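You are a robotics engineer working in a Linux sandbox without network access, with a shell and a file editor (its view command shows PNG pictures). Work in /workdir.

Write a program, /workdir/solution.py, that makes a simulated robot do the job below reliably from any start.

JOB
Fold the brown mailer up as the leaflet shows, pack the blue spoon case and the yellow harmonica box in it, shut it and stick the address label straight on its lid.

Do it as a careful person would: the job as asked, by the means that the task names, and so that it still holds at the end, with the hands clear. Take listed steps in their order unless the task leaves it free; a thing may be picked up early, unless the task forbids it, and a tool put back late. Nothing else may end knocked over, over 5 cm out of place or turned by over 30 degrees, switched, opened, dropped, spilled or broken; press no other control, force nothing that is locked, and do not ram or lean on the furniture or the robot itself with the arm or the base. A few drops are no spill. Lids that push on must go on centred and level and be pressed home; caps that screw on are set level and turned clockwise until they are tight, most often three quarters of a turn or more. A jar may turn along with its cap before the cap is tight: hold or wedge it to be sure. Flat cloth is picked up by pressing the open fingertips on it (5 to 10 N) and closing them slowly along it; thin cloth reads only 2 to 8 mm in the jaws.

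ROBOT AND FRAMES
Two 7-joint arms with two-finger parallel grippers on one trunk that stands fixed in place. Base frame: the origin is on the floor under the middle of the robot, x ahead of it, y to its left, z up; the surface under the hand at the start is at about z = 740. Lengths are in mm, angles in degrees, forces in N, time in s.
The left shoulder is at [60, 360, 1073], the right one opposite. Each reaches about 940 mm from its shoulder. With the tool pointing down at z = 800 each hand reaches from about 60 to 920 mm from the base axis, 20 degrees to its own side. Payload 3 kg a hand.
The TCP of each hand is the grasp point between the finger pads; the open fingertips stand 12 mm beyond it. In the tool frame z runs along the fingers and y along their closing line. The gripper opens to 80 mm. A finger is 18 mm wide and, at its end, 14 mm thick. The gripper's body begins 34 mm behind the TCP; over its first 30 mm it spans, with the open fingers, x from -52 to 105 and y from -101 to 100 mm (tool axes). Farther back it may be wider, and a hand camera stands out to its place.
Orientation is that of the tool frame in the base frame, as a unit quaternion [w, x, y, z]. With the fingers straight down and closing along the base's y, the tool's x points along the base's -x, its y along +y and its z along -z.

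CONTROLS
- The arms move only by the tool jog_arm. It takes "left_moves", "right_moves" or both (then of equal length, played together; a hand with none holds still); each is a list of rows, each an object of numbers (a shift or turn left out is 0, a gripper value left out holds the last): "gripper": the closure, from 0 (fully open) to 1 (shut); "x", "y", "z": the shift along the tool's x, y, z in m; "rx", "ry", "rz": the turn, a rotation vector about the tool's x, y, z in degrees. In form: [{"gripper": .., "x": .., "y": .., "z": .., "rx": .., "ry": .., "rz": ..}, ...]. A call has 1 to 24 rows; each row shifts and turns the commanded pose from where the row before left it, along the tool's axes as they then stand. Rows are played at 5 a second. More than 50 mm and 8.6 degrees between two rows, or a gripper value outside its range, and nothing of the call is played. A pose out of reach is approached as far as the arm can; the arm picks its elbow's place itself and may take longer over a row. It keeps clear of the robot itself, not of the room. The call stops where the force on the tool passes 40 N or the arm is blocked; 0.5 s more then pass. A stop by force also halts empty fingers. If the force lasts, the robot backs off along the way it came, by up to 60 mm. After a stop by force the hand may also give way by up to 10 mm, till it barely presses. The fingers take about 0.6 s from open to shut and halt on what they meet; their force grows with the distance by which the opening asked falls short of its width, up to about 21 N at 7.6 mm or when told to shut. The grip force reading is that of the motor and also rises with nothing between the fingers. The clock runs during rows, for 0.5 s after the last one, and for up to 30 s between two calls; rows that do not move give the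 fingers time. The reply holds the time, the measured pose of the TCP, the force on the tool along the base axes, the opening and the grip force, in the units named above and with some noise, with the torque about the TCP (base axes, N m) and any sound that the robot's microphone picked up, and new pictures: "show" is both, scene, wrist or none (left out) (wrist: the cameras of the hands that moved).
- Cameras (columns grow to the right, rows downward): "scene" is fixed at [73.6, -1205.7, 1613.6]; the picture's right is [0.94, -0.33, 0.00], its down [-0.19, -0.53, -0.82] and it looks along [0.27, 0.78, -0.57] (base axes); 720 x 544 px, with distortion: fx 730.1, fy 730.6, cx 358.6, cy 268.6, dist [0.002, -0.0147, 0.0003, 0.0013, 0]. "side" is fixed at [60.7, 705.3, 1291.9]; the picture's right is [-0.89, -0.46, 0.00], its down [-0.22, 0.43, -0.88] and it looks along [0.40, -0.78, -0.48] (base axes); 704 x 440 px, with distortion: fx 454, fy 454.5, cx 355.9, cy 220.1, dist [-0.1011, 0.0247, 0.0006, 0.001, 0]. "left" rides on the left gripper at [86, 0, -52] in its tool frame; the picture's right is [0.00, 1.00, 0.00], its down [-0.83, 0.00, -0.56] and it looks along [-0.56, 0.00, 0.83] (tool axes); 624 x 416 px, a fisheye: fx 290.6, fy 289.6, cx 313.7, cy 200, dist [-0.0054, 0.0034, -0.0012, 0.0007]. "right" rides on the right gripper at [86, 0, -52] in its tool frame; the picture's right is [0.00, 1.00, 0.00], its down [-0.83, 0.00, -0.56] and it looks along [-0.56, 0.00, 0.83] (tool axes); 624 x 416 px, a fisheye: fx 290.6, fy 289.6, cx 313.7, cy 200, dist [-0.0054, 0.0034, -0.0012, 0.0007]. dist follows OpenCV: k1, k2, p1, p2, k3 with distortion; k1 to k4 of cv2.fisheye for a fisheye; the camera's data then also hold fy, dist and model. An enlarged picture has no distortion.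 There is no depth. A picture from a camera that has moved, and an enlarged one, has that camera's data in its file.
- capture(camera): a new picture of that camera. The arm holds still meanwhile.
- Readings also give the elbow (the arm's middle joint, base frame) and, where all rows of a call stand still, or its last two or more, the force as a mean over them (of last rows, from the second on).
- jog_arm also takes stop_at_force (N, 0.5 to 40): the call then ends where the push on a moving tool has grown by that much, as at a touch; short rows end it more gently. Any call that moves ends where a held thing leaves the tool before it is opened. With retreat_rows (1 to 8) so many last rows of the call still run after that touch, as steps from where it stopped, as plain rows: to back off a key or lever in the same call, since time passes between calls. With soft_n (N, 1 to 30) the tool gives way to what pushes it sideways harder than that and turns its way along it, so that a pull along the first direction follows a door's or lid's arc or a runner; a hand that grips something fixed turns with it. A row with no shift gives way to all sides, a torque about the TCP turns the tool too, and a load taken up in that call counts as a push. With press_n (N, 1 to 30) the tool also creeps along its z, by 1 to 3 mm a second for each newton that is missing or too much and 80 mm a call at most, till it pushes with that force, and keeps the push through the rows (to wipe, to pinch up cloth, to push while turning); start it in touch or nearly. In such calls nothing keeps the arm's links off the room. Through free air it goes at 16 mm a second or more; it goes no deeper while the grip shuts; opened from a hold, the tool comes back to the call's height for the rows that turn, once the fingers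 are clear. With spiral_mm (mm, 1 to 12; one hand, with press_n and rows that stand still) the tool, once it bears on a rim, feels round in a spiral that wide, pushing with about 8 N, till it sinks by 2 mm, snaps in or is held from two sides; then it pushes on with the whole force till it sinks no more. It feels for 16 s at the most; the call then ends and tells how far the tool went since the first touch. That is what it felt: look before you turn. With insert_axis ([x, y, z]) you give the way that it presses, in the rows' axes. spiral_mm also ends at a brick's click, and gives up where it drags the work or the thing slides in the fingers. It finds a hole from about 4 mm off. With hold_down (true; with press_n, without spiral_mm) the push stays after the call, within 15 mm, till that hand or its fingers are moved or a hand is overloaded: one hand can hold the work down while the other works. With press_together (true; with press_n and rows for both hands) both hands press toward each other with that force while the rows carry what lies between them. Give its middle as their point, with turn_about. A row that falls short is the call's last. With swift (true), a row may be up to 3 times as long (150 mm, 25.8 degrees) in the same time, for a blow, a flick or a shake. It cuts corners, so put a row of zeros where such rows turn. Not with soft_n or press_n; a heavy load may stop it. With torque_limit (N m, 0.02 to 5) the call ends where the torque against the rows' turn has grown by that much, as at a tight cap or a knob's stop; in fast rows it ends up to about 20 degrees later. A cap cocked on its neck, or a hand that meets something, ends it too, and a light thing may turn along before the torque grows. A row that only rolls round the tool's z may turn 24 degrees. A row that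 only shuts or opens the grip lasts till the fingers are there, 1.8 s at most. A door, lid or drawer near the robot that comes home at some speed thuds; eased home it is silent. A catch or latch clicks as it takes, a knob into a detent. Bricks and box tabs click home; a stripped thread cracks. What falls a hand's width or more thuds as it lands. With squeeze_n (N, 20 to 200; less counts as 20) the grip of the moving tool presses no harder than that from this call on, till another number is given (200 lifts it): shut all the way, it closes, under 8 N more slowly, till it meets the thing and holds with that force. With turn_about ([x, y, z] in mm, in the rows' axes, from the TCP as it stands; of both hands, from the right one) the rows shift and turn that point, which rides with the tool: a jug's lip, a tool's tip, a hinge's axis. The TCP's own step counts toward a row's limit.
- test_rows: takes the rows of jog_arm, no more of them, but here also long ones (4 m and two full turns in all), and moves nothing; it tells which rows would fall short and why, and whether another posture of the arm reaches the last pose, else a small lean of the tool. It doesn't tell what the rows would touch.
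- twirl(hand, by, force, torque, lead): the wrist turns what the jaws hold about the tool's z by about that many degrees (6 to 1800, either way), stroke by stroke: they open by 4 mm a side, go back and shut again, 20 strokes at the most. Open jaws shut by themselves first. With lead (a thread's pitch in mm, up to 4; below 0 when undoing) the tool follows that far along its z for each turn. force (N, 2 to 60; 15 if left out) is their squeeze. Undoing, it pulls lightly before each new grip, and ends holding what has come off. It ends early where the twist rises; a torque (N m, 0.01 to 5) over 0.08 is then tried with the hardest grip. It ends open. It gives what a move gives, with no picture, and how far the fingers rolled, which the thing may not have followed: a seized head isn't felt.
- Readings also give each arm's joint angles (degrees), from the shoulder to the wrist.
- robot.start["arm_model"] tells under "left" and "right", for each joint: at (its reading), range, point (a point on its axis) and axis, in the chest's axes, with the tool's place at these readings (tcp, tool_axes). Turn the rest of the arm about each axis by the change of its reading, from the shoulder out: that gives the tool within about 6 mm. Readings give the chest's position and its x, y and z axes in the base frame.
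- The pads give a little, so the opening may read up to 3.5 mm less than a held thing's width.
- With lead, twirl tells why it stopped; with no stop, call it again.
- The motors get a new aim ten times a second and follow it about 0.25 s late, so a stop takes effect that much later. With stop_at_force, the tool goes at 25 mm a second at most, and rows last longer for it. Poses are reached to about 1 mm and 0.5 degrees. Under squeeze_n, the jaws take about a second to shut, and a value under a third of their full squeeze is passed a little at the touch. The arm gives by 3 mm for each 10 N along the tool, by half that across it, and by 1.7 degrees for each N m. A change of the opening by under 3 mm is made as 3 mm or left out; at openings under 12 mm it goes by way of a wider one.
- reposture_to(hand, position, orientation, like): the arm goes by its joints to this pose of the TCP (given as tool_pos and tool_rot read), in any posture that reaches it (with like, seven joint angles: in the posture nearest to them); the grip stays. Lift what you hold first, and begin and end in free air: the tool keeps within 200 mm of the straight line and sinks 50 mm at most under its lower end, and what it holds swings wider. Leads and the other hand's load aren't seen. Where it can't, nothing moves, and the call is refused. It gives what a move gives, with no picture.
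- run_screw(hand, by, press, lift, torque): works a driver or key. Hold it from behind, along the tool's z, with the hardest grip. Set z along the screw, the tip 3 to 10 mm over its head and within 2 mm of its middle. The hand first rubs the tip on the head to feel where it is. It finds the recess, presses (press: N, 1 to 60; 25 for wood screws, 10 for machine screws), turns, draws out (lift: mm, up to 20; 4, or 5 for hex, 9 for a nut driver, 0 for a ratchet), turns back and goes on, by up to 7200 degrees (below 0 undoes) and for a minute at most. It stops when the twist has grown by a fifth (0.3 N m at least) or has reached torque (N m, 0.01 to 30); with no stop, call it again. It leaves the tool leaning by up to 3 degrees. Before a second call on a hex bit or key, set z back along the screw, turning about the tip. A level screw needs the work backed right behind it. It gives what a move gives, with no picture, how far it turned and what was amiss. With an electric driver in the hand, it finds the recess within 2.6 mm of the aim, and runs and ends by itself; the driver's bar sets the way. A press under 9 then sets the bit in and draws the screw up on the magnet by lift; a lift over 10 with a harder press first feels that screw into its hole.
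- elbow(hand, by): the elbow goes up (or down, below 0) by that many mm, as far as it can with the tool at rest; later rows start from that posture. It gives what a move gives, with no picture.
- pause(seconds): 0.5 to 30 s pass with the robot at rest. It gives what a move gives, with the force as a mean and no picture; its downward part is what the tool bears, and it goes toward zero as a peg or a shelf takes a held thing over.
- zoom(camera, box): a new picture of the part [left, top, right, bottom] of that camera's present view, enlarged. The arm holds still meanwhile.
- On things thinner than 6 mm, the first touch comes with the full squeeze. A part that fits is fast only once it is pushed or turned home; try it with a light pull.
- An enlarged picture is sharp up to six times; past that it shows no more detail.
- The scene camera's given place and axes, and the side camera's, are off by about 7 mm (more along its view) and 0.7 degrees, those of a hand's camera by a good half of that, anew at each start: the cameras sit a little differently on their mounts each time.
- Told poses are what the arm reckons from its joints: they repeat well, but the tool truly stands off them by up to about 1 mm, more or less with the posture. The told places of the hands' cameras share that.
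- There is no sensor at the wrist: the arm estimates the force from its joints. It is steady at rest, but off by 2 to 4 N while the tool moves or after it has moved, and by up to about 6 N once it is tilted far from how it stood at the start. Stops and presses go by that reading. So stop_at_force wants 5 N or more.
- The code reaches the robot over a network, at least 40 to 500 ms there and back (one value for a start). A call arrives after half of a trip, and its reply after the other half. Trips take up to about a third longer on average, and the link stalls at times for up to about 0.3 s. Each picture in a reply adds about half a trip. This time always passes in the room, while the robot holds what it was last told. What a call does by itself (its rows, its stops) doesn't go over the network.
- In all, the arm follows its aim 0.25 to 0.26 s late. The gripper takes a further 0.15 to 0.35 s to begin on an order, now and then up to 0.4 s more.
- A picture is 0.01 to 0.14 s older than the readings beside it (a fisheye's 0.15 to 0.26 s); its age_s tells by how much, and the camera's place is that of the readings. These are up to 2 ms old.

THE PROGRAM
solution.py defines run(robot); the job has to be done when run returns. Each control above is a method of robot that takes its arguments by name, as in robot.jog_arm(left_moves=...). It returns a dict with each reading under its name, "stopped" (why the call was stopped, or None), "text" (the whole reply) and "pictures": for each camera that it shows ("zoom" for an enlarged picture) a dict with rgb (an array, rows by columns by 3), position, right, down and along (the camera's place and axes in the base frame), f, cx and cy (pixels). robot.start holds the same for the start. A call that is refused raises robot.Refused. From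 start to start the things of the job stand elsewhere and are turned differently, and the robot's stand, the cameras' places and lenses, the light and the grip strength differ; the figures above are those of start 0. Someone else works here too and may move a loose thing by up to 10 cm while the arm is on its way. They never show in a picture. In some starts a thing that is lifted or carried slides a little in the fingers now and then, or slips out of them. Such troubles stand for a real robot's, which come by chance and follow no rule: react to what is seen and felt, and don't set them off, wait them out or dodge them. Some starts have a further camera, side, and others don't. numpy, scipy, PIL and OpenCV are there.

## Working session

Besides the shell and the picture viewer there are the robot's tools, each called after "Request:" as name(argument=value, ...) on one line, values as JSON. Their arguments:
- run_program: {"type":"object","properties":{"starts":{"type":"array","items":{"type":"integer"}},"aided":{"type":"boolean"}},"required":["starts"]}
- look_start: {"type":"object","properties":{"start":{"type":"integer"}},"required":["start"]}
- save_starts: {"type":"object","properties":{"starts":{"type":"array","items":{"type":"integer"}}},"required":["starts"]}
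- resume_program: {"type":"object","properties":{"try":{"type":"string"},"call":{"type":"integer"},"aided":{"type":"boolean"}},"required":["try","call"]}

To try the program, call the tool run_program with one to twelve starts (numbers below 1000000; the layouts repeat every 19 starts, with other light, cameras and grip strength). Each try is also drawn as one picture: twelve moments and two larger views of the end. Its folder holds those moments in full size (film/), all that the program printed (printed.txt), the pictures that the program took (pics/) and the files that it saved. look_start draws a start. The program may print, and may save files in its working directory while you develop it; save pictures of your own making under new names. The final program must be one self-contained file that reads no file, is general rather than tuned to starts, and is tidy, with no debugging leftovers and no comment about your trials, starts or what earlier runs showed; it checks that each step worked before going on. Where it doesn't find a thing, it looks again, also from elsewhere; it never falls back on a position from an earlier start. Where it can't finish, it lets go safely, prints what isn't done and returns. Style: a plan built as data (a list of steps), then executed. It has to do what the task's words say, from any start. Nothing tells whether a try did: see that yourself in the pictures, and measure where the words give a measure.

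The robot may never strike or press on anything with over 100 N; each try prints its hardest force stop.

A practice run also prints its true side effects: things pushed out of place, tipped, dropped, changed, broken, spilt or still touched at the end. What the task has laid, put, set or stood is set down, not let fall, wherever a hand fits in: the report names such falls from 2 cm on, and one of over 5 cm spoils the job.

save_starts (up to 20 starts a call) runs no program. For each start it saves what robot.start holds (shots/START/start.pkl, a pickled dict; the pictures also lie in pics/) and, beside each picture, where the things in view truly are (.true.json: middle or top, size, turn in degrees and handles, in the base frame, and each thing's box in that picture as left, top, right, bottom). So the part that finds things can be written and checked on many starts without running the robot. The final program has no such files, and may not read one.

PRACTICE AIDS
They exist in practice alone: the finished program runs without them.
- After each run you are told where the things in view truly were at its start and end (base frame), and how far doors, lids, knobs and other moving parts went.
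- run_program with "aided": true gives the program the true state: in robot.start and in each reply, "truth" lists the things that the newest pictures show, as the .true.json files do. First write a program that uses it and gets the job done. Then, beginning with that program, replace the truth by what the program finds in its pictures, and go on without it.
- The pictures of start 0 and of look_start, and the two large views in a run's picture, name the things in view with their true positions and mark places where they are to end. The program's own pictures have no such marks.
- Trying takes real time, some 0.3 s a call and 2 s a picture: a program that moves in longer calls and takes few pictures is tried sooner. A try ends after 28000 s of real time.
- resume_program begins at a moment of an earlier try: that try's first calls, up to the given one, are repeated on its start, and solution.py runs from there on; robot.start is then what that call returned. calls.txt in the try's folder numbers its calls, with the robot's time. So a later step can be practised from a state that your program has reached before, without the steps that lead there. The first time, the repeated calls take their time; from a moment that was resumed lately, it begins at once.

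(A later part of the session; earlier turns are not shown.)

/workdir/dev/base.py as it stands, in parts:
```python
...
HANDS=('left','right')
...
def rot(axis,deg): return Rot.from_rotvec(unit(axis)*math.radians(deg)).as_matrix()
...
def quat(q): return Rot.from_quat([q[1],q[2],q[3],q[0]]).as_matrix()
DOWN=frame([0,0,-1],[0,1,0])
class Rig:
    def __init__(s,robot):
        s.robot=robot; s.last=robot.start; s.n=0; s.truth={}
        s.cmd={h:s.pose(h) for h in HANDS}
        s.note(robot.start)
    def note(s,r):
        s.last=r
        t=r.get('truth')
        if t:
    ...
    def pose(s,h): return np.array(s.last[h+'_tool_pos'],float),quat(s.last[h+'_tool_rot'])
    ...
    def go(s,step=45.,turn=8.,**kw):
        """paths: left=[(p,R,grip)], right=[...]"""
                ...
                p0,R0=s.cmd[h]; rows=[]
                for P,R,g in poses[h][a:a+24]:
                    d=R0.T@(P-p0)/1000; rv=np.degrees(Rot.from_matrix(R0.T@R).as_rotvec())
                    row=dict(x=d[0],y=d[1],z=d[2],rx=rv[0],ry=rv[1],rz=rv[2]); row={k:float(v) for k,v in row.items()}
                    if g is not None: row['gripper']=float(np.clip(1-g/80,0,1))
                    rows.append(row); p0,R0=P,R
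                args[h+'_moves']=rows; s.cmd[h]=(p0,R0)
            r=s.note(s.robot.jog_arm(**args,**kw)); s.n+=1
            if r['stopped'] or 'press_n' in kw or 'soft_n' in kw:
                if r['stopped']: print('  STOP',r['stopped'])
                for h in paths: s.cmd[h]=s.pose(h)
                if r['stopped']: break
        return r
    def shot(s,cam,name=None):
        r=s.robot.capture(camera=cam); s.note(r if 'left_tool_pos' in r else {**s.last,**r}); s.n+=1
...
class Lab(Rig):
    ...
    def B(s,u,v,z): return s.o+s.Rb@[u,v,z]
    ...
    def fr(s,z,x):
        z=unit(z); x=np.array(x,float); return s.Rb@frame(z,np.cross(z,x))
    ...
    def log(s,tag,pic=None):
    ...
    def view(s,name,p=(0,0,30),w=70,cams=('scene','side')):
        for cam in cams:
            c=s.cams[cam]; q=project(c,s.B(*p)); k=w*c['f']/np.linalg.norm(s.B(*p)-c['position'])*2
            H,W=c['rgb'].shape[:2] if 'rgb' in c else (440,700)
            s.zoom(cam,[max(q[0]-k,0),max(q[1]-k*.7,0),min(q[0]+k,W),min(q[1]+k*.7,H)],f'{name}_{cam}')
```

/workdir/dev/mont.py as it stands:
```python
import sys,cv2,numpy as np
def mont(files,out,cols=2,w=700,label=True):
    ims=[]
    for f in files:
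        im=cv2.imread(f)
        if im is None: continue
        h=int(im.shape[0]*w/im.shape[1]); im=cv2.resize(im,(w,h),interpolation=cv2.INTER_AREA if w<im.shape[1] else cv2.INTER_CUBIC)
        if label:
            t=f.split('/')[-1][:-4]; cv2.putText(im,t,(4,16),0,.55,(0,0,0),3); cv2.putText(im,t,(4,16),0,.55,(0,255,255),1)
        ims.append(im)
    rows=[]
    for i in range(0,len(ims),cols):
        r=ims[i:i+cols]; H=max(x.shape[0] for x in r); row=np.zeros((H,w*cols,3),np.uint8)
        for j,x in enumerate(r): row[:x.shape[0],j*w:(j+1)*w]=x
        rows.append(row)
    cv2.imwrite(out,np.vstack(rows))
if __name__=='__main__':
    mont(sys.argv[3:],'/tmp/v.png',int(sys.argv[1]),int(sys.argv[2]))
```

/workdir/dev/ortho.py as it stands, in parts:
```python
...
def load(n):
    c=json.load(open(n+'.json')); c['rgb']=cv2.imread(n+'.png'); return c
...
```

View /tmp/v.png

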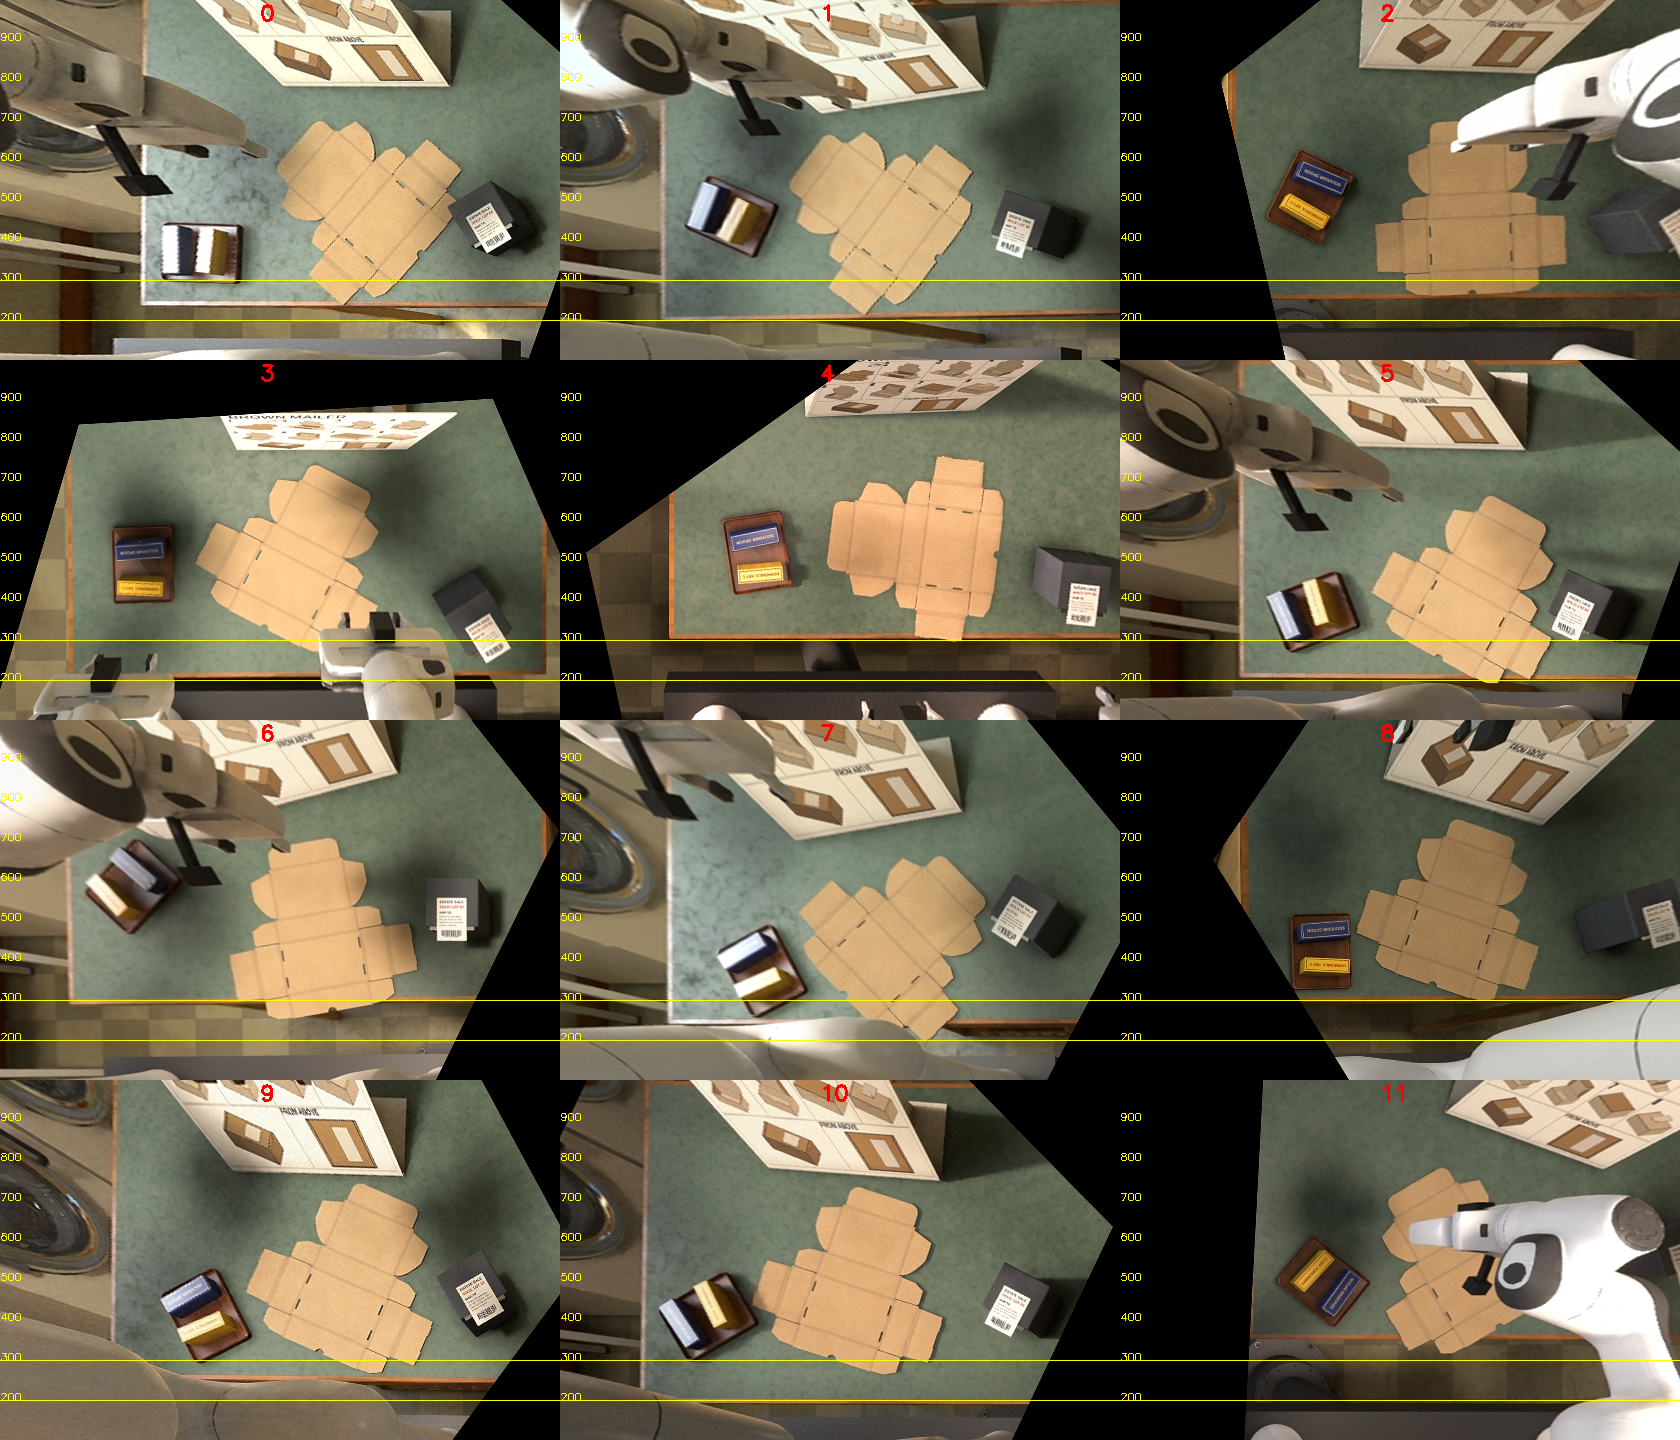

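```bash
cd /workdir; cat > dev/e4.py <<'E'
def run(robot):
    g=Lab(robot); B=g.B; g.cams=robot.start['pictures']
    t=math.radians(35)
    RL=g.fr([0,math.sin(t),-math.cos(t)],[0,1,1]); RR=g.fr([.1,0,-1],[0,1,0]); RR=g.fr([0,0,-1],[0,1,0])
    T=lambda v,z,u=-70: B(u,v,z)-RL@[9,0,12]
    def A(th,r=45):
        a=math.radians(th); return T(-64-r*math.cos(a)-1.4*math.sin(a),1.4+r*math.sin(a)-1.4*math.cos(a))
    g.go(right=[(B(80,15,200),RR,60),(B(80,15,22),RR),(B(80,15,17),RR)])
    g.go(right=[(B(80,15,10),RR)],step=.6); g.log('hold')
    g.go(left=[(T(-135,150),RL,0),(T(-135,20),RL),(T(-135,-15),RL)]); g.log('out','scene')
    g.go(left=[(T(-108,-15),RL)],step=6); g.log('under','scene')
    g.go(left=[(T(-108,14),RL)],step=4); g.log('up','scene')
    g.go(left=[(T(-92,16),RL)],step=4); g.log('in','scene')
    g.go(left=[(A(55),RL)],step=4); g.log('55','scene')
    last=55
    for top,back in ((60,25),(90,35),(120,45),(145,60)):
        g.go(left=[(A(a),RL) for a in np.linspace(last,top,12)]+[(None,None)]*3); g.log(f'top{top}','scene')
        g.go(left=[(A(a),RL) for a in np.linspace(top,back,12)]+[(None,None)]*3); g.log(f'back{back}','scene')
        robot.pause(seconds=10); g.log('wait','scene')
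        last=back
    g.view('b',(0,-40,30),cams=('scene',))
E
cat dev/base.py dev/e4.py > solution.py
```

```text
(no output)
```

Request:
run_program(starts=[6], aided=true)

```text
start 6: the program ran to its end; ended at 103 s after 39 calls; force stops 0; side effects: none; picture: runs/018_start6/film.png
truly, at the start (base frame, mm): brown mailer middle [393.0, -62.0, 741.0], turned -81.0 degrees; blue spoon case middle [615.0, 371.0, 756.0], turned 49.0 degrees; brown mailer inside top [397.0, -61.0, 743.0], turned -81.0 degrees; yellow harmonica box middle [552.0, 432.0, 757.0], turned 42.0 degrees; address label middle [463.0, -417.0, 815.0], turned -91.0 degrees; brown mailer right back ear middle [505.0, -174.0, 741.0], turned to 0.0 degrees (shut 90.0, open 0.0); brown mailer right lid wing middle [596.0, -143.0, 741.0], turned to 0.0 degrees (shut 90.0, open 0.0); brown mailer right outer wall middle [415.0, -193.0, 741.0], turned to 0.0 degrees (shut 90.0, open 0.0); brown mailer right wall top middle [420.0, -226.0, 741.0], turned to 0.0 degrees (shut 90.0, open 0.0); brown mailer back wall middle [485.0, -47.0, 741.0], turned to -0.0 degrees (shut 90.0, open 0.0); brown mailer right inner wall middle [425.0, -257.0, 741.0], turned to 0.0 degrees (shut 90.0, open 0.0); brown mailer lid middle [576.0, -31.0, 741.0], turned to 0.0 degrees (shut 90.0, open 0.0); brown mailer right front ear middle [323.0, -204.0, 741.0], turned to 0.0 degrees (shut 90.0, open 0.0); sold tray middle [584.0, 402.0, 745.0], turned 46.0 degrees; brown mailer tuck flap middle [663.0, -17.0, 741.0], turned to -0.0 degrees (shut 90.0, open 0.0); label feeder middle [499.0, -418.0, 777.0], turned -91.0 degrees
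truly, at the end (base frame, mm): brown mailer middle [393.0, -62.0, 741.0], turned -81.0 degrees; blue spoon case middle [615.0, 371.0, 756.0], turned 49.0 degrees; brown mailer inside top [397.0, -61.0, 743.0], turned -81.0 degrees; yellow harmonica box middle [552.0, 432.0, 757.0], turned 42.0 degrees; address label middle [463.0, -417.0, 815.0], turned -91.0 degrees; brown mailer right outer wall middle [415.0, -193.0, 741.0], turned to 0.0 degrees (shut 90.0, open 0.0); brown mailer right back ear middle [505.0, -174.0, 741.0], turned to 0.0 degrees (shut 90.0, open 0.0); brown mailer right wall top middle [420.0, -226.0, 741.0], turned to 0.0 degrees (shut 90.0, open 0.0); brown mailer back wall middle [485.0, -47.0, 741.0], turned to -0.0 degrees (shut 90.0, open 0.0); brown mailer right inner wall middle [425.0, -257.0, 741.0], turned to 0.0 degrees (shut 90.0, open 0.0); brown mailer right front ear middle [323.0, -204.0, 741.0], turned to 0.0 degrees (shut 90.0, open 0.0); brown mailer front wall middle [301.0, -77.0, 741.0], turned to 0.0 degrees (shut 90.0, open 0.0); brown mailer right lid wing middle [596.0, -143.0, 741.0], turned to 0.0 degrees (shut 90.0, open 0.0); brown mailer lid middle [576.0, -31.0, 741.0], turned to 0.0 degrees (shut 90.0, open 0.0); brown mailer left inner wall middle [360.0, 133.0, 741.0], turned to 0.0 degrees (shut 90.0, open 0.0); brown mailer left outer wall middle [371.0, 69.0, 741.0], turned to 0.0 degrees (shut 90.0, open 0.0)
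truly, parts that move: brown mailer right back ear turns from 90 (shut) to 0 (open) degrees: 0 at the start, 0 to 0 on the way, 0 at the end; brown mailer right lid wing turns from 90 (shut) to 0 (open) degrees: 0 at the start, 0 to 0 on the way, 0 at the end; brown mailer right outer wall turns from 90 (shut) to 0 (open) degrees: 0 at the start, 0 to 0 on the way, 0 at the end; brown mailer right wall top turns from 90 (shut) to 0 (open) degrees: 0 at the start, 0 to 0 on the way, 0 at the end; brown mailer back wall turns from 90 (shut) to 0 (open) degrees: -0 at the start, -0 to -0 on the way, -0 at the end; brown mailer right inner wall turns from 90 (shut) to 0 (open) degrees: 0 at the start, 0 to 0 on the way, 0 at the end; brown mailer lid turns from 90 (shut) to 0 (open) degrees: 0 at the start, 0 to 0 on the way, 0 at the end; brown mailer right front ear turns from 90 (shut) to 0 (open) degrees: 0 at the start, 0 to 0 on the way, 0 at the end
L[-336.   172.   294.7] F[ 0.8 -1.   1.1] w80.0 g0 R[ 90.4  30.3 146.6] F[0.1 0.1 0.5] w60.0 g0 box[0. 0. 1.] -81 0 
[6] out        t=14 L[-189.5   -4.9  216.2] F[-1.6  0.5 -0.8] w0.0 g31 R[ 90.2  30.3 146.6] F[-0.7 -0.8  0.5] w60.0 g0 box[0. 0. 1.] -81 0 
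[8] under      t=16 L[-214.2    3.3  209.9] F[0.1 0.2 0.6] w0.0 g31 R[ 90.3  30.4 146.6] F[-0.6 -0.2  0.5] w60.0 g0 box[0. 0. 1.] -81 0 
[10] up         t=19 L[-223.    -2.4  236.5] F[-1.   0.1 -0.4] w0.0 g31 R[ 90.2  30.3 146.6] F[-0.5 -0.1 -0.3] w60.0 g0 box[0. 0. 1.] -81 0 
[12] in         t=21 L[-238.4    1.8  235.4] F[-0.3  0.5 -0.3] w0.0 g31 R[ 90.3  30.4 146.6] F[-0.5  0.3 -0.1] w60.0 g0 box[0. 0. 1.] -81 0 
[14] 55         t=23 L[-246.2   -2.   254.6] F[-0.7  0.6 -0.5] w0.0 g31 R[ 90.2  30.3 146.6] F[-0.3  0.2  0.6] w60.0 g0 box[0. 0. 1.] -81 0 
[16] top60      t=28 L[-250.6   -1.6  255.7] F[-0.6  0.7  0.9] w0.0 g31 R[ 90.4  30.3 146.6] F[-0.2  0.4  0.6] w60.0 g0 box[0. 0. 1.] -81 0 
[18] back25     t=32 L[-227.7   -2.6  240.7] F[-2.4 -0.1  0.2] w0.0 g30 R[ 90.3  30.4 146.6] F[0.2 0.3 0.2] w60.0 g0 box[0. 0. 1.] -81 0 
[19] wait       t=32 L[-227.7   -2.6  240.7] F[-2.4 -0.1  0.2] w0.0 g30 R[ 90.3  30.4 146.6] F[0.2 0.3 0.2] w60.0 g0 box[0. 0. 1.] -81 0 
[21] top90      t=47 L[-273.3    3.4  256.6] F[-1.3  0.8 -0.7] w0.0 g31 R[ 90.3  30.4 146.6] F[0.1 0.3 0.3] w60.0 g0 box[0. 0. 1.] -81 0 
[23] back35     t=51 L[-233.7   -3.1  246.8] F[-0.7  0.3  0.3] w0.0 g32 R[ 90.4  30.3 146.6] F[-0.6 -0.8  1.1] w60.0 g0 box[0. 0. 1.] -81 0 
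[24] wait       t=51 L[-233.7   -3.1  246.8] F[-0.7  0.3  0.3] w0.0 g32 R[ 90.4  30.3 146.6] F[-0.6 -0.8  1.1] w60.0 g0 box[0. 0. 1.] -81 0 
[26] top120     t=67 L[-292.4   11.4  246.1] F[-1.3 -0.3  0.4] w0.0 g31 R[ 90.4  30.3 146.6] F[-0.3 -0.8  0.1] w60.0 g0 box[0. 0. 1.] -81 0 
[28] back45     t=71 L[-240.    -2.4  250.5] F[-0.6  0.4  1.6] w0.0 g30 R[ 90.3  30.4 146.6] F[-0.3 -0.8 -0.3] w60.0 g0 box[0. 0. 1.] -81 0 
[29] wait       t=71 L[-240.    -2.4  250.5] F[-0.6  0.4  1.6] w0.0 g30 R[ 90.3  30.4 146.6] F[-0.3 -0.8 -0.3] w60.0 g0 box[0. 0. 1.] -81 0 
[31] top145     t=86 L[-302.3   18.3  230.4] F[-0.8 -0.1 -0.3] w0.0 g31 R[ 90.3  30.4 146.6] F[-0.7 -0.9  0.1] w60.0 g0 box[0. 0. 1.] -81 0 
[33] back60     t=91 L[-250.5   -1.5  255.7] F[-0.2  0.5 -0.2] w0.0 g31 R[ 90.4  30.3 146.6] F[-0.4 -1.4 -0.5] w60.0 g0 box[0. 0. 1.] -81 0 
[34] wait       t=91 L[-250.5   -1.5  255.7] F[-0.2  0.5 -0.2] w0.0 g31 R[ 90.4  30.3 146.6] F[-0.4 -1.4 -0.5] w60.0 g0 box[0. 0. 1.] -81 0
```

```bash
cd /workdir; head -12 runs/018_start6/printed.txt | cut -c1-400; ls runs/018_start6 runs/018_start6/pics | head -40; head -c 1500 runs/018_start6/calls.txt
```

```text
[3] hold       t=10 L[-336.   172.   294.7] F[ 0.8 -1.   1.1] w80.0 g0 R[ 90.4  30.3 146.6] F[0.1 0.1 0.5] w60.0 g0 box[0. 0. 1.] -81 0 
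[6] out        t=14 L[-189.5   -4.9  216.2] F[-1.6  0.5 -0.8] w0.0 g31 R[ 90.2  30.3 146.6] F[-0.7 -0.8  0.5] w60.0 g0 box[0. 0. 1.] -81 0 
[8] under      t=16 L[-214.2    3.3  209.9] F[0.1 0.2 0.6] w0.0 g31 R[ 90.3  30.4 146.6] F[-0.6 -0.2  0.5] w60.0 g0 box[0. 0. 1.] -81 0 
[10] up         t=19 L[-223.    -2.4  236.5] F[-1.   0.1 -0.4] w0.0 g31 R[ 90.2  30.3 146.6] F[-0.5 -0.1 -0.3] w60.0 g0 box[0. 0. 1.] -81 0 
[12] in         t=21 L[-238.4    1.8  235.4] F[-0.3  0.5 -0.3] w0.0 g31 R[ 90.3  30.4 146.6] F[-0.5  0.3 -0.1] w60.0 g0 box[0. 0. 1.] -81 0 
[14] 55         t=23 L[-246.2   -2.   254.6] F[-0.7  0.6 -0.5] w0.0 g31 R[ 90.2  30.3 146.6] F[-0.3  0.2  0.6] w60.0 g0 box[0. 0. 1.] -81 0 
[16] top60      t=28 L[-250.6   -1.6  255.7] F[-0.6  0.7  0.9] w0.0 g31 R[ 90.4  30.3 146.6] F[-0.2  0.4  0.6] w60.0 g0 box[0. 0. 1.] -81 0 
[18] back25     t=32 L[-227.7   -2.6  240.7] F[-2.4 -0.1  0.2] w0.0 g30 R[ 90.3  30.4 146.6] F[0.2 0.3 0.2] w60.0 g0 box[0. 0. 1.] -81 0 
[19] wait       t=32 L[-227.7   -2.6  240.7] F[-2.4 -0.1  0.2] w0.0 g30 R[ 90.3  30.4 146.6] F[0.2 0.3 0.2] w60.0 g0 box[0. 0. 1.] -81 0 
[21] top90      t=47 L[-273.3    3.4  256.6] F[-1.3  0.8 -0.7] w0.0 g31 R[ 90.3  30.4 146.6] F[0.1 0.3 0.3] w60.0 g0 box[0. 0. 1.] -81 0 
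[23] back35     t=51 L[-233.7   -3.1  246.8] F[-0.7  0.3  0.3] w0.0 g32 R[ 90.4  30.3 146.6] F[-0.6 -0.8  1.1] w60.0 g0 box[0. 0. 1.] -81 0 
[24] wait       t=51 L[-233.7   -3.1  246.8] F[-0.7  0.3  0.3] w0.0 g32 R[ 90.4  30.3 146.6] F[-0.6 -0.8  1.1] w60.0 g0 box[0. 0. 1.] -81 0 
runs/018_start6:
b_scene.json
b_scene.png
calls.txt
film
film.png
pics
printed.txt
solution.py

runs/018_start6/pics:
000_left.json
000_left.png
000_right.json
000_right.png
000_scene.json
000_scene.png
000_side.json
000_side.png
008_scene.json
008_scene.png
010_scene.json
010_scene.png
012_scene.json
012_scene.png
014_scene.json
014_scene.png
016_scene.json
016_scene.png
018_scene.json
018_scene.png
020_scene.json
020_scene.png
023_scene.json
023_scene.png
025_scene.json
025_scene.png
027_scene.json
027_scene.png
030_scene.json
1 5.1 s jog_arm
2 6.3 s jog_arm
3 9.5 s jog_arm
4 12.8 s jog_arm
5 13.8 s jog_arm
6 14.1 s capture
7 16.0 s jog_arm
8 16.3 s capture
9 18.8 s jog_arm
10 19.1 s capture
11 20.9 s jog_arm
12 21.2 s capture
13 23.3 s jog_arm
14 23.6 s capture
15 27.5 s jog_arm
16 27.8 s capture
17 31.6 s jog_arm
18 31.9 s capture
19 42.9 s pause
20 43.1 s capture
21 47.1 s jog_arm
22 47.4 s capture
23 51.3 s jog_arm
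24 51.6 s capture
25 62.5 s pause
26 62.8 s capture
27 66.7 s jog_arm
28 67.0 s capture
29 71.0 s jog_arm
30 71.3 s capture
31 82.2 s pause
32 82.5 s capture
33 86.4 s jog_arm
34 86.6 s capture
35 90.6 s jog_arm
36 90.9 s capture
37 101.8 s pause
38 102.1 s capture
39 102.5 s zoom
```

```bash
cd /workdir; python3 - <<'E'
import pickle,json
st=pickle.load(open('shots/6/start.pkl','rb'))
print(st.keys())
print(json.dumps(st['arm_model'])[:3000])
print(st['text'][:1500])
E
python3 dev/mont.py 3 560 runs/018_start6/pics/0{08,12,30}_scene.png
```

```text
dict_keys(['stopped', 'text', 'time', 'left_tool_pos', 'left_tool_rot', 'left_contact_force', 'left_ft_torque', 'left_width', 'left_grasp_force', 'left_joint angles', 'left_elbow', 'right_tool_pos', 'right_tool_rot', 'right_contact_force', 'right_ft_torque', 'right_width', 'right_grasp_force', 'right_joint angles', 'right_elbow', 'chest position', 'chest axes', 'pictures', 'arm_model'])
{"left": {"at": [3.01, -13.47, 4.8, 139.27, 1.42, 54.11, 6.86], "range": [[-164.0, 164.0], [-99.0, 99.0], [-164.0, 164.0], [6.0, 174.0], [-164.0, 164.0], [-33.0, 179.0], [-209.0, 119.0]], "point": [[60.0, 360.0, 0.0], [60.0, 360.0, 0.0], [-13.5, 363.9, 307.3], [66.0, 352.8, 326.5], [422.7, 307.8, 168.5], [422.7, 307.8, 168.5], [510.2, 297.2, 61.5]], "axis": [[0.0, 0.0, -1.0], [0.0526, 0.9986, 0.0], [0.2326, -0.0123, -0.9725], [0.1336, 0.9908, 0.0195], [-0.8048, 0.097, 0.5855], [0.1193, 0.9929, -0.0005], [-0.0008, 0.0006, 1.0]], "slides": [false, false, false, false, false, false, false], "tcp": [510.3, 297.1, -38.5], "tool_axes": [[-1.0, -0.0002, -0.0008], [-0.0002, 1.0, -0.0006], [0.0008, -0.0006, -1.0]]}, "right": {"at": [18.86, -2.88, 4.35, 135.43, 0.16, 47.29, 22.98], "range": [[-164.0, 164.0], [-99.0, 99.0], [-164.0, 164.0], [6.0, 174.0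], [-164.0, 164.0], [-33.0, 179.0], [-209.0, 119.0]], "point": [[60.0, -360.0, 0.0], [60.0, -360.0, 0.0], [45.0, -365.1, 315.6], [120.7, -332.6, 319.7], [432.2, -199.9, 120.8], [432.2, -199.9, 120.8], [513.5, -165.4, 14.0]], "axis": [[0.0, 0.0, 1.0], [-0.3233, 0.9463, 0.0], [-0.0475, -0.0162, 0.9987], [-0.3941, 0.9191, -0.0038], [0.678, 0.2879, -0.6764], [-0.3924, 0.9198, -0.0018], [0.0031, -0.0006, -1.0]], "slides": [false, false, false, false, false, false, false], "tcp": [513.8, -165.5, -86.0], "tool_axes": [[-1.0, -0.0021, -0.0031], [-0.0021, 1.0, -0.0006], [0.0031, -0.0006, -1.0]]}}
time: 0.0
left_tool_pos: [510.3, 296.8, 1034.6]
left_tool_rot: [0.0, 0.0, 1.0, 0.0]
left_contact_force: [0.0, 0.0, 0.0]
left_ft_torque: [0.0, 0.0, 0.0]
left_width: 80.0
left_grasp_force: 0.1
left_joint angles: [3.0, -13.5, 4.8, 139.3, 1.4, 54.1, 6.9]
left_elbow: [66.0, 353.2, 1398.9]
right_tool_pos: [513.7, -165.6, 987.0]
right_tool_rot: [0.002, -0.001, 1.0, 0.0]
right_contact_force: [0.0, 0.0, 0.0]
right_ft_torque: [0.0, 0.0, 0.0]
right_width: 80.0
right_grasp_force: 0.1
right_joint angles: [18.9, -2.9, 4.4, 135.4, 0.2, 47.3, 23.0]
right_elbow: [121.0, -333.0, 1393.0]
chest position: [-0.2, 0.1, 1073.0]
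chest axes: [[1.0, -0.0004, 0.0], [0.0004, 1.0, 0.0], [0.0, 0.0, 1.0]]
```

View /tmp/v.png

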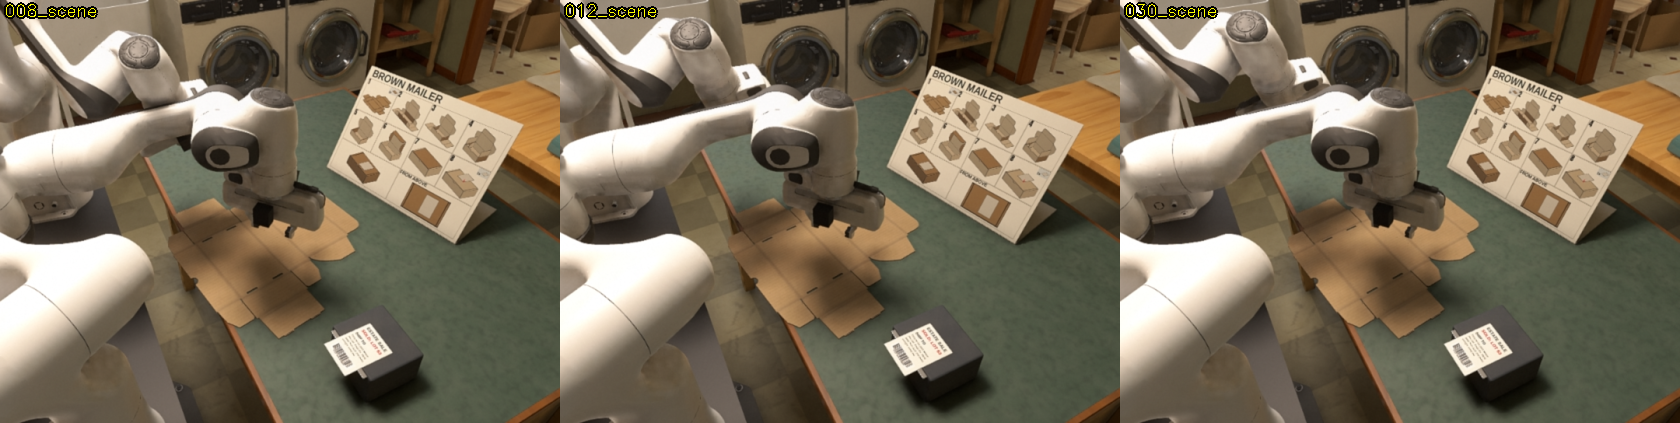

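```bash
cd /workdir; cat > dev/kin.py <<'E'
import sys; sys.path.insert(0,'/workdir/dev')
from base import *
import pickle
MODEL=pickle.load(open('/workdir/shots/6/start.pkl','rb'))['arm_model']
LO,HI=np.array(MODEL['left']['range']).T
def _dh(a,d,al,th):
    ca,sa,ct,st=math.cos(al),math.sin(al),math.cos(th),math.sin(th)
    return np.array([[ct,-st,0,a],[st*ca,ct*ca,-sa,-d*sa],[st*sa,ct*sa,ca,d*ca],[0,0,0,1]])
H=math.pi/2
DH=[(0,333,0),(0,0,-H),(0,316,H),(82.5,0,H),(-82.5,384,-H),(0,0,H),(88,0,H)]
def chain(h,q):
    """frames of the seven links and the tool; q as read"""
    s=-1 if h=='left' else 1
    t=np.radians([s*q[0],q[1],s*q[2],-q[3],s*q[4],180-q[5],s*q[6]+45])
    T=np.eye(4); T[:3,3]=[60,360 if h=='left' else -360,740]; out=[]
    for (a,d,al),th in zip(DH,t): T=T@_dh(a,d,al,th); out.append(T)
    out.append(T@_dh(0,207,0,-math.pi/4+math.pi))
    return out
def fk(h,q):
    T=chain(h,q)[-1]; return T[:3,3],T[:3,:3]
def jac(h,q):
    F=chain(h,q); p=F[-1][:3,3]; s=-1 if h=='left' else 1
    sg=[s,1,s,-1,s,-1,s]
    J=np.array([np.r_[np.cross(g*T[:3,2],p-T[:3,3]),g*T[:3,2]*200] for T,g in zip(F,sg)]).T
    return J,F
def ik(h,q,P,R,rest=None,n=30,k=.1):
    q=np.array(q,float)
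    for i in range(n):
        J,F=jac(h,q); T=F[-1]
        e=np.r_[P-T[:3,3],Rot.from_matrix(R@T[:3,:3].T).as_rotvec()*200]
        if np.linalg.norm(e)<.02 and rest is None: break
        e*=min(1,60/(np.linalg.norm(e)+1e-9))
        free=np.ones(7)
        for _ in range(3):
            Jf=J*free; Ji=Jf.T@np.linalg.inv(Jf@Jf.T+4*np.eye(6))
            dq=np.degrees(Ji@e)
            if rest is not None and i<n-6: dq+=(np.eye(7)-Ji@Jf)@(free*(rest-q))*k
            bad=((q+dq<LO)|(q+dq>HI))&(free>0)
            if not bad.any(): break
            free[bad]=0
        q=np.clip(q+dq,LO,HI)
    p,Rr=fk(h,q)
    return q,np.linalg.norm(P-p)+np.linalg.norm(Rot.from_matrix(R@Rr.T).as_rotvec())*200
if __name__=='__main__':
    st=pickle.load(open('/workdir/shots/6/start.pkl','rb'))
    for h in HANDS:
        q=MODEL[h]['at']; p,R=fk(h,q); print(p,st[h+'_tool_pos'],R,quat(st[h+'_tool_rot']),chain(h,q)[3][:3,3],st[h+'_elbow'])
E
python3 dev/kin.py
```

```text
[ 510.3  297.1 1034.6] [510.3, 296.8, 1034.6] [[-1. -0.  0.]
 [-0.  1. -0.]
 [-0. -0. -1.]] [[-1.  0.  0.]
 [ 0.  1.  0.]
 [ 0.  0. -1.]] [  66.   352.8 1399.5] [66.0, 353.2, 1398.9]
[ 513.8 -165.5  987. ] [513.7, -165.6, 987.0] [[-1. -0.  0.]
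 [-0.  1. -0.]
 [-0. -0. -1.]] [[-1. -0.  0.]
 [-0.  1.  0.]
 [-0. -0. -1.]] [ 120.7 -332.7 1392.7] [121.0, -333.0, 1393.0]
```

```bash
cd /workdir; python3 - <<'E'
s=open('dev/base.py').read()
s=s.replace("""            if r['stopped'] or 'press_n' in kw or 'soft_n' in kw:
                if r['stopped']: print('  STOP',r['stopped'])
                for h in paths: s.cmd[h]=s.pose(h)
                if r['stopped']: break
        return r
""","""            extra=[l for l in r['text'].split('\\n') if l.strip() and l.split(':')[0] not in r and not l.startswith('truth')]
            if extra: print('  TEXT',' | '.join(extra)[:400])
            off=any(np.linalg.norm(s.pose(h)[0]-s.cmd[h][0])>14 for h in paths) and not ('press_n' in kw or 'soft_n' in kw)
            if r['stopped'] or 'press_n' in kw or 'soft_n' in kw or off:
                if r['stopped'] or off: print('  STOP',r['stopped'],[(s.pose(h)[0]-s.cmd[h][0],s.last[h+'_joint angles']) for h in paths])
                for h in paths: s.cmd[h]=s.pose(h)
                if (r['stopped'] or off) and s.strict and 'stop_at_force' not in kw: raise Halt
                if r['stopped']: break
        return r
    strict=True
    def split(s,h,R):
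        z=R[:,2]; ax=np.cross([0,0,-1],z); a=math.atan2(np.linalg.norm(ax),-z[2])
        tilt=ax/(np.linalg.norm(ax)+1e-12)*a
        x=Rot.from_rotvec(-tilt).apply(R[:,0]); yaw=math.degrees(math.atan2(-x[1],-x[0]))
        sg=1 if h=='right' else -1
        return sg*((sg*yaw+95)%360-95),tilt
    def swing(s,h,P,R,w=None,n=8):
        p0,R0=s.cmd[h]; y0,t0=s.split(h,R0); y1,t1=s.split(h,R)
        return [(p0+(P-p0)*f,Rot.from_rotvec(t0+(t1-t0)*f).as_matrix()@rot([0,0,1],y0+(y1-y0)*f)@DOWN,w) for f in np.linspace(0,1,n+1)[1:]]
""")
s=s.replace("class Rig:","class Halt(Exception): pass\nclass Rig:")
open('dev/base.py','w').write(s)
s=open('dev/e4.py').read()
s=s.replace("g.go(right=[(B(80,15,200),RR,60),","g.go(right=g.swing('right',B(80,15,200),RR,60)+[")
s=s.replace("g.go(left=[(T(-135,150),RL,0),","g.go(left=g.swing('left',T(-135,150),RL,0)+[")
open('dev/e4.py','w').write(s)
E
cat > dev/dry.py <<'E'
"""kinematic dry run of solution.py: joint limits and arm-to-arm gaps"""
import sys; sys.path.insert(0,'/workdir/dev')
from kin import *
import importlib.util, glob
def segd(a,b,c,d):
    t=np.linspace(0,1,9)[:,None]; P=a+(b-a)*t; e=d-c
    u=np.clip((P-c)@e/(e@e+1e-9),0,1)[:,None]; return np.linalg.norm(P-c-u*e,axis=1).min()
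def caps(h,q):
    F=chain(h,q); P=lambda i,*p:(F[i]@[*p,1])[:3]
    return {'upper':(P(1,0,0,0),P(2,0,0,-70),62),'elbow':(P(3,0,0,-55),P(3,0,0,55),60),'fore':(P(3,-82.5,60,0),P(4,0,0,-220),62),
      'fore2':(P(4,0,30,-220),P(4,0,85,-20),42),'wrist':(P(5,0,0,-75),P(5,0,0,10),52),'w6':(P(5,88,35,0),P(5,88,-50,0),48),'w7':(P(6,0,0,50),P(6,0,0,90),48),
      'w7b':(P(6,25,25,82),P(6,45,45,82),26),
      'hand':(P(7,0,-72,-88),P(7,0,72,-88),33),'hand2':(P(7,0,-80,-55),P(7,0,80,-55),22),'cam':(P(7,86,0,-52),P(7,40,0,-90),22)}
def gap(ql,qr):
    a,b=caps('left',ql),caps('right',qr)
    return min((segd(x[0],x[1],y[0],y[1])-x[2]-y[2],k,l) for k,x in a.items() for l,y in b.items())
class Dry:
    class Refused(Exception): pass
    def __init__(s,n):
        s.start=pickle.load(open(f'/workdir/shots/{n}/start.pkl','rb'))
        t=[]
        for f in glob.glob(f'/workdir/shots/{n}/pics/*.true.json'):
            j=json.load(open(f)); t+=j['things'] if isinstance(j,dict) else j
        s.start['truth']=t; s.q={h:np.array(s.start[h+'_joint angles']) for h in HANDS}; s.t=0
        s.cmd={h:(np.array(s.start[h+'_tool_pos']),quat(s.start[h+'_tool_rot'])) for h in HANDS}; s.w={h:80 for h in HANDS}; s.n=0
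    def reply(s,**k):
        r={**s.start,'text':'','time':s.t,**k}
        for h in HANDS:
            p,R=s.cmd[h]; x,y,z,w=Rot.from_matrix(R).as_quat()
            r[h+'_tool_pos']=p; r[h+'_tool_rot']=[w,x,y,z]; r[h+'_joint angles']=s.q[h]; r[h+'_width']=s.w[h]
        return r
    def jog_arm(s,left_moves=None,right_moves=None,**k):
        mv={h:m for h,m in zip(HANDS,(left_moves,right_moves)) if m}; s.n+=1
        worst=(1e9,); bad=[]
        for i in range(len(next(iter(mv.values())))):
            for h,m in mv.items():
                r=m[i]; p,R=s.cmd[h]; d=np.array([r.get(a,0) for a in 'xyz'])*1000; rv=np.array([r.get('r'+a,0) for a in 'xyz'])
                assert np.linalg.norm(d)<=50.01 and (np.linalg.norm(rv)<=8.6 or k.get('swift') or np.linalg.norm(rv[:2])<1e-6),(d,rv)
                s.cmd[h]=(p+R@d,R@Rot.from_rotvec(np.radians(rv)).as_matrix())
                if 'gripper' in r: s.w[h]=80*(1-r['gripper'])
                s.q[h],e=ik(h,s.q[h],*s.cmd[h])
                if e>1: bad.append((h,i,round(e),s.q[h].round()))
            worst=min(worst,gap(s.q['left'],s.q['right'])); s.t+=.2
        s.t+=.7
        if bad: print('  DRY short',s.n,bad[0],len(bad))
        if worst[0]<25: print('  DRY gap',s.n,worst)
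        if '-v' in sys.argv: print('  DRY',s.n,{h:s.q[h].round() for h in mv},round(worst[0]),worst[1:])
        return s.reply()
    def capture(s,camera): return s.reply()
    def pause(s,seconds): return s.reply()
    def zoom(s,camera,box): return s.reply(pictures={'zoom':s.start['pictures']['scene']})
    def elbow(s,hand,by): return s.reply()
    def reposture_to(s,hand,position,orientation,like=None):
        s.cmd[hand]=(np.array(position),quat(orientation)); s.q[hand],e=ik(hand,s.q[hand] if like is None else like,*s.cmd[hand],n=100); return s.reply()
if __name__=='__main__':
    import os
    sp=importlib.util.spec_from_file_location('sol','/workdir/solution.py'); m=importlib.util.module_from_spec(sp); sp.loader.exec_module(m)
    os.makedirs('/tmp/dry',exist_ok=True); os.chdir('/tmp/dry'); m.run(Dry(int(sys.argv[1])))
E
cat dev/base.py dev/e4.py > solution.py; python3 dev/dry.py 6 -v | cut -c1-170 | head -20
```

```text
  DRY 1 {'right': array([  33.,   -9.,   -2.,  151.,   -0.,   38., -157.])} 246 ('hand2', 'hand')
  DRY 2 {'right': array([  33.,   23.,   -1.,  149.,    2.,    8., -159.])} 265 ('hand2', 'hand')
  DRY 3 {'right': array([  33.,   24.,   -1.,  149.,    2.,    7., -159.])} 308 ('hand2', 'w6')
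[3] hold       t=10 L[-336.   172.   294.6] F[0. 0. 0.] w80.0 g0 R[80. 15. 10.] F[0. 0. 0.] w60.0 g0 box[0. 0. 1.] -81 0 
  DRY gap 4 (np.float64(-4.639686310580032), 'hand2', 'wrist')
  DRY 4 {'left': array([ 25.,  -2.,  48., 152., -57.,  40., -49.])} -5 ('hand2', 'wrist')
  DRY gap 5 (np.float64(5.843535855664896), 'wrist', 'wrist')
  DRY 5 {'left': array([ 32.,  37.,  38., 141., -96.,  54., -18.])} 6 ('wrist', 'wrist')
[6] out        t=17 L[ -70.  -149.3  -10.3] F[0. 0. 0.] w0.0 g0 R[80. 15. 10.] F[0. 0. 0.] w60.0 g0 box[0. 0. 1.] -81 0 
  DRY gap 6 (np.float64(-11.84043030985545), 'wrist', 'wrist')
  DRY 6 {'left': array([ 30.,  36.,  36., 140., -98.,  53., -20.])} -12 ('wrist', 'wrist')
[8] under      t=19 L[ -70.  -122.3  -10.3] F[0. 0. 0.] w0.0 g0 R[80. 15. 10.] F[0. 0. 0.] w60.0 g0 box[0. 0. 1.] -81 0 
  DRY gap 7 (np.float64(-11.17250521866319), 'wrist', 'wrist')
  DRY 7 {'left': array([ 28.,  31.,  39., 142., -93.,  51., -23.])} -11 ('wrist', 'wrist')
[10] up         t=21 L[ -70.  -122.3   18.7] F[0. 0. 0.] w0.0 g0 R[80. 15. 10.] F[0. 0. 0.] w60.0 g0 box[0. 0. 1.] -81 0 
  DRY gap 8 (np.float64(-12.933552832274003), 'wrist', 'fore2')
  DRY 8 {'left': array([ 26.,  30.,  38., 142., -94.,  50., -25.])} -13 ('wrist', 'fore2')
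[12] in         t=23 L[ -70.  -106.3   20.7] F[0. 0. 0.] w0.0 g0 R[80. 15. 10.] F[0. 0. 0.] w60.0 g0 box[0. 0. 1.] -81 0 
  DRY gap 9 (np.float64(-11.470754780033047), 'wrist', 'fore2')
  DRY 9 {'left': array([ 25.,  26.,  40., 144., -91.,  48., -28.])} -11 ('wrist', 'fore2')
```

```bash
cd /workdir; python3 - <<'E'
s=open('dev/e4.py').read()
s=s.replace("RL=g.fr([0,math.sin(t),-math.cos(t)],[0,1,1]); RR=g.fr([.1,0,-1],[0,1,0]); RR=g.fr([0,0,-1],[0,1,0])","RL=g.fr([.3,math.sin(t),-math.cos(t)],[0,1,1]); RR=g.fr([-.2,0,-1],[0,1,0])")
s=s.replace("RR,60)","RR,0)").replace("B(80,15,","B(70,15,").replace("B(70,15,10)","B(70,15,11.5)").replace("B(70,15,17)","B(70,15,19)").replace("B(70,15,22)","B(70,15,24)")
s=s.replace("u=-70","u=-75")
open('dev/e4.py','w').write(s)
E
cat dev/base.py dev/e4.py > solution.py; python3 dev/dry.py 6 -v | grep DRY| cut -c1-170 | head -20
```

```text
  DRY 1 {'right': array([  36.,   -9.,   -6.,  153.,   17.,   34., -172.])} 251 ('hand2', 'hand')
  DRY 2 {'right': array([  33.,   23.,    4.,  146.,   56.,   10., -207.])} 266 ('hand2', 'fore2')
  DRY 3 {'right': array([  32.,   25.,    5.,  145.,   57.,    9., -208.])} 265 ('hand2', 'fore2')
  DRY 4 {'left': array([-10., -33.,  81., 164., -47.,  -2., -56.])} 28 ('hand2', 'wrist')
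  DRY 5 {'left': array([-37., -68., 121., 154., -32., -28., -39.])} 55 ('cam', 'wrist')
  DRY 6 {'left': array([-41., -71., 120., 153., -33., -31., -41.])} 77 ('wrist', 'wrist')
  DRY 7 {'left': array([-39., -66., 116., 155., -36., -30., -43.])} 77 ('wrist', 'wrist')
  DRY 8 {'left': array([-42., -67., 116., 155., -37., -32., -44.])} 71 ('wrist', 'wrist')
  DRY 9 {'left': array([-40., -63., 112., 156., -40., -30., -45.])} 71 ('cam', 'wrist')
  DRY 10 {'left': array([-41., -63., 112., 156., -40., -30., -45.])} 68 ('cam', 'wrist')
  DRY 11 {'left': array([-39., -65., 115., 156., -37., -30., -43.])} 68 ('cam', 'wrist')
  DRY 12 {'left': array([-44., -64., 110., 155., -41., -32., -47.])} 60 ('cam', 'wrist')
  DRY 13 {'left': array([-39., -64., 114., 156., -38., -29., -44.])} 60 ('cam', 'wrist')
  DRY 14 {'left': array([-51., -60., 115., 155., -31., -32., -60.])} 58 ('cam', 'hand')
  DRY 15 {'left': array([-42., -59., 117., 158., -28., -27., -56.])} 58 ('cam', 'hand')
  DRY 16 {'left': array([-59., -57., 123., 155., -17., -32., -76.])} 53 ('cam', 'hand')
  DRY 17 {'left': array([-46., -52., 121., 159., -14., -26., -73.])} 53 ('cam', 'hand')
```

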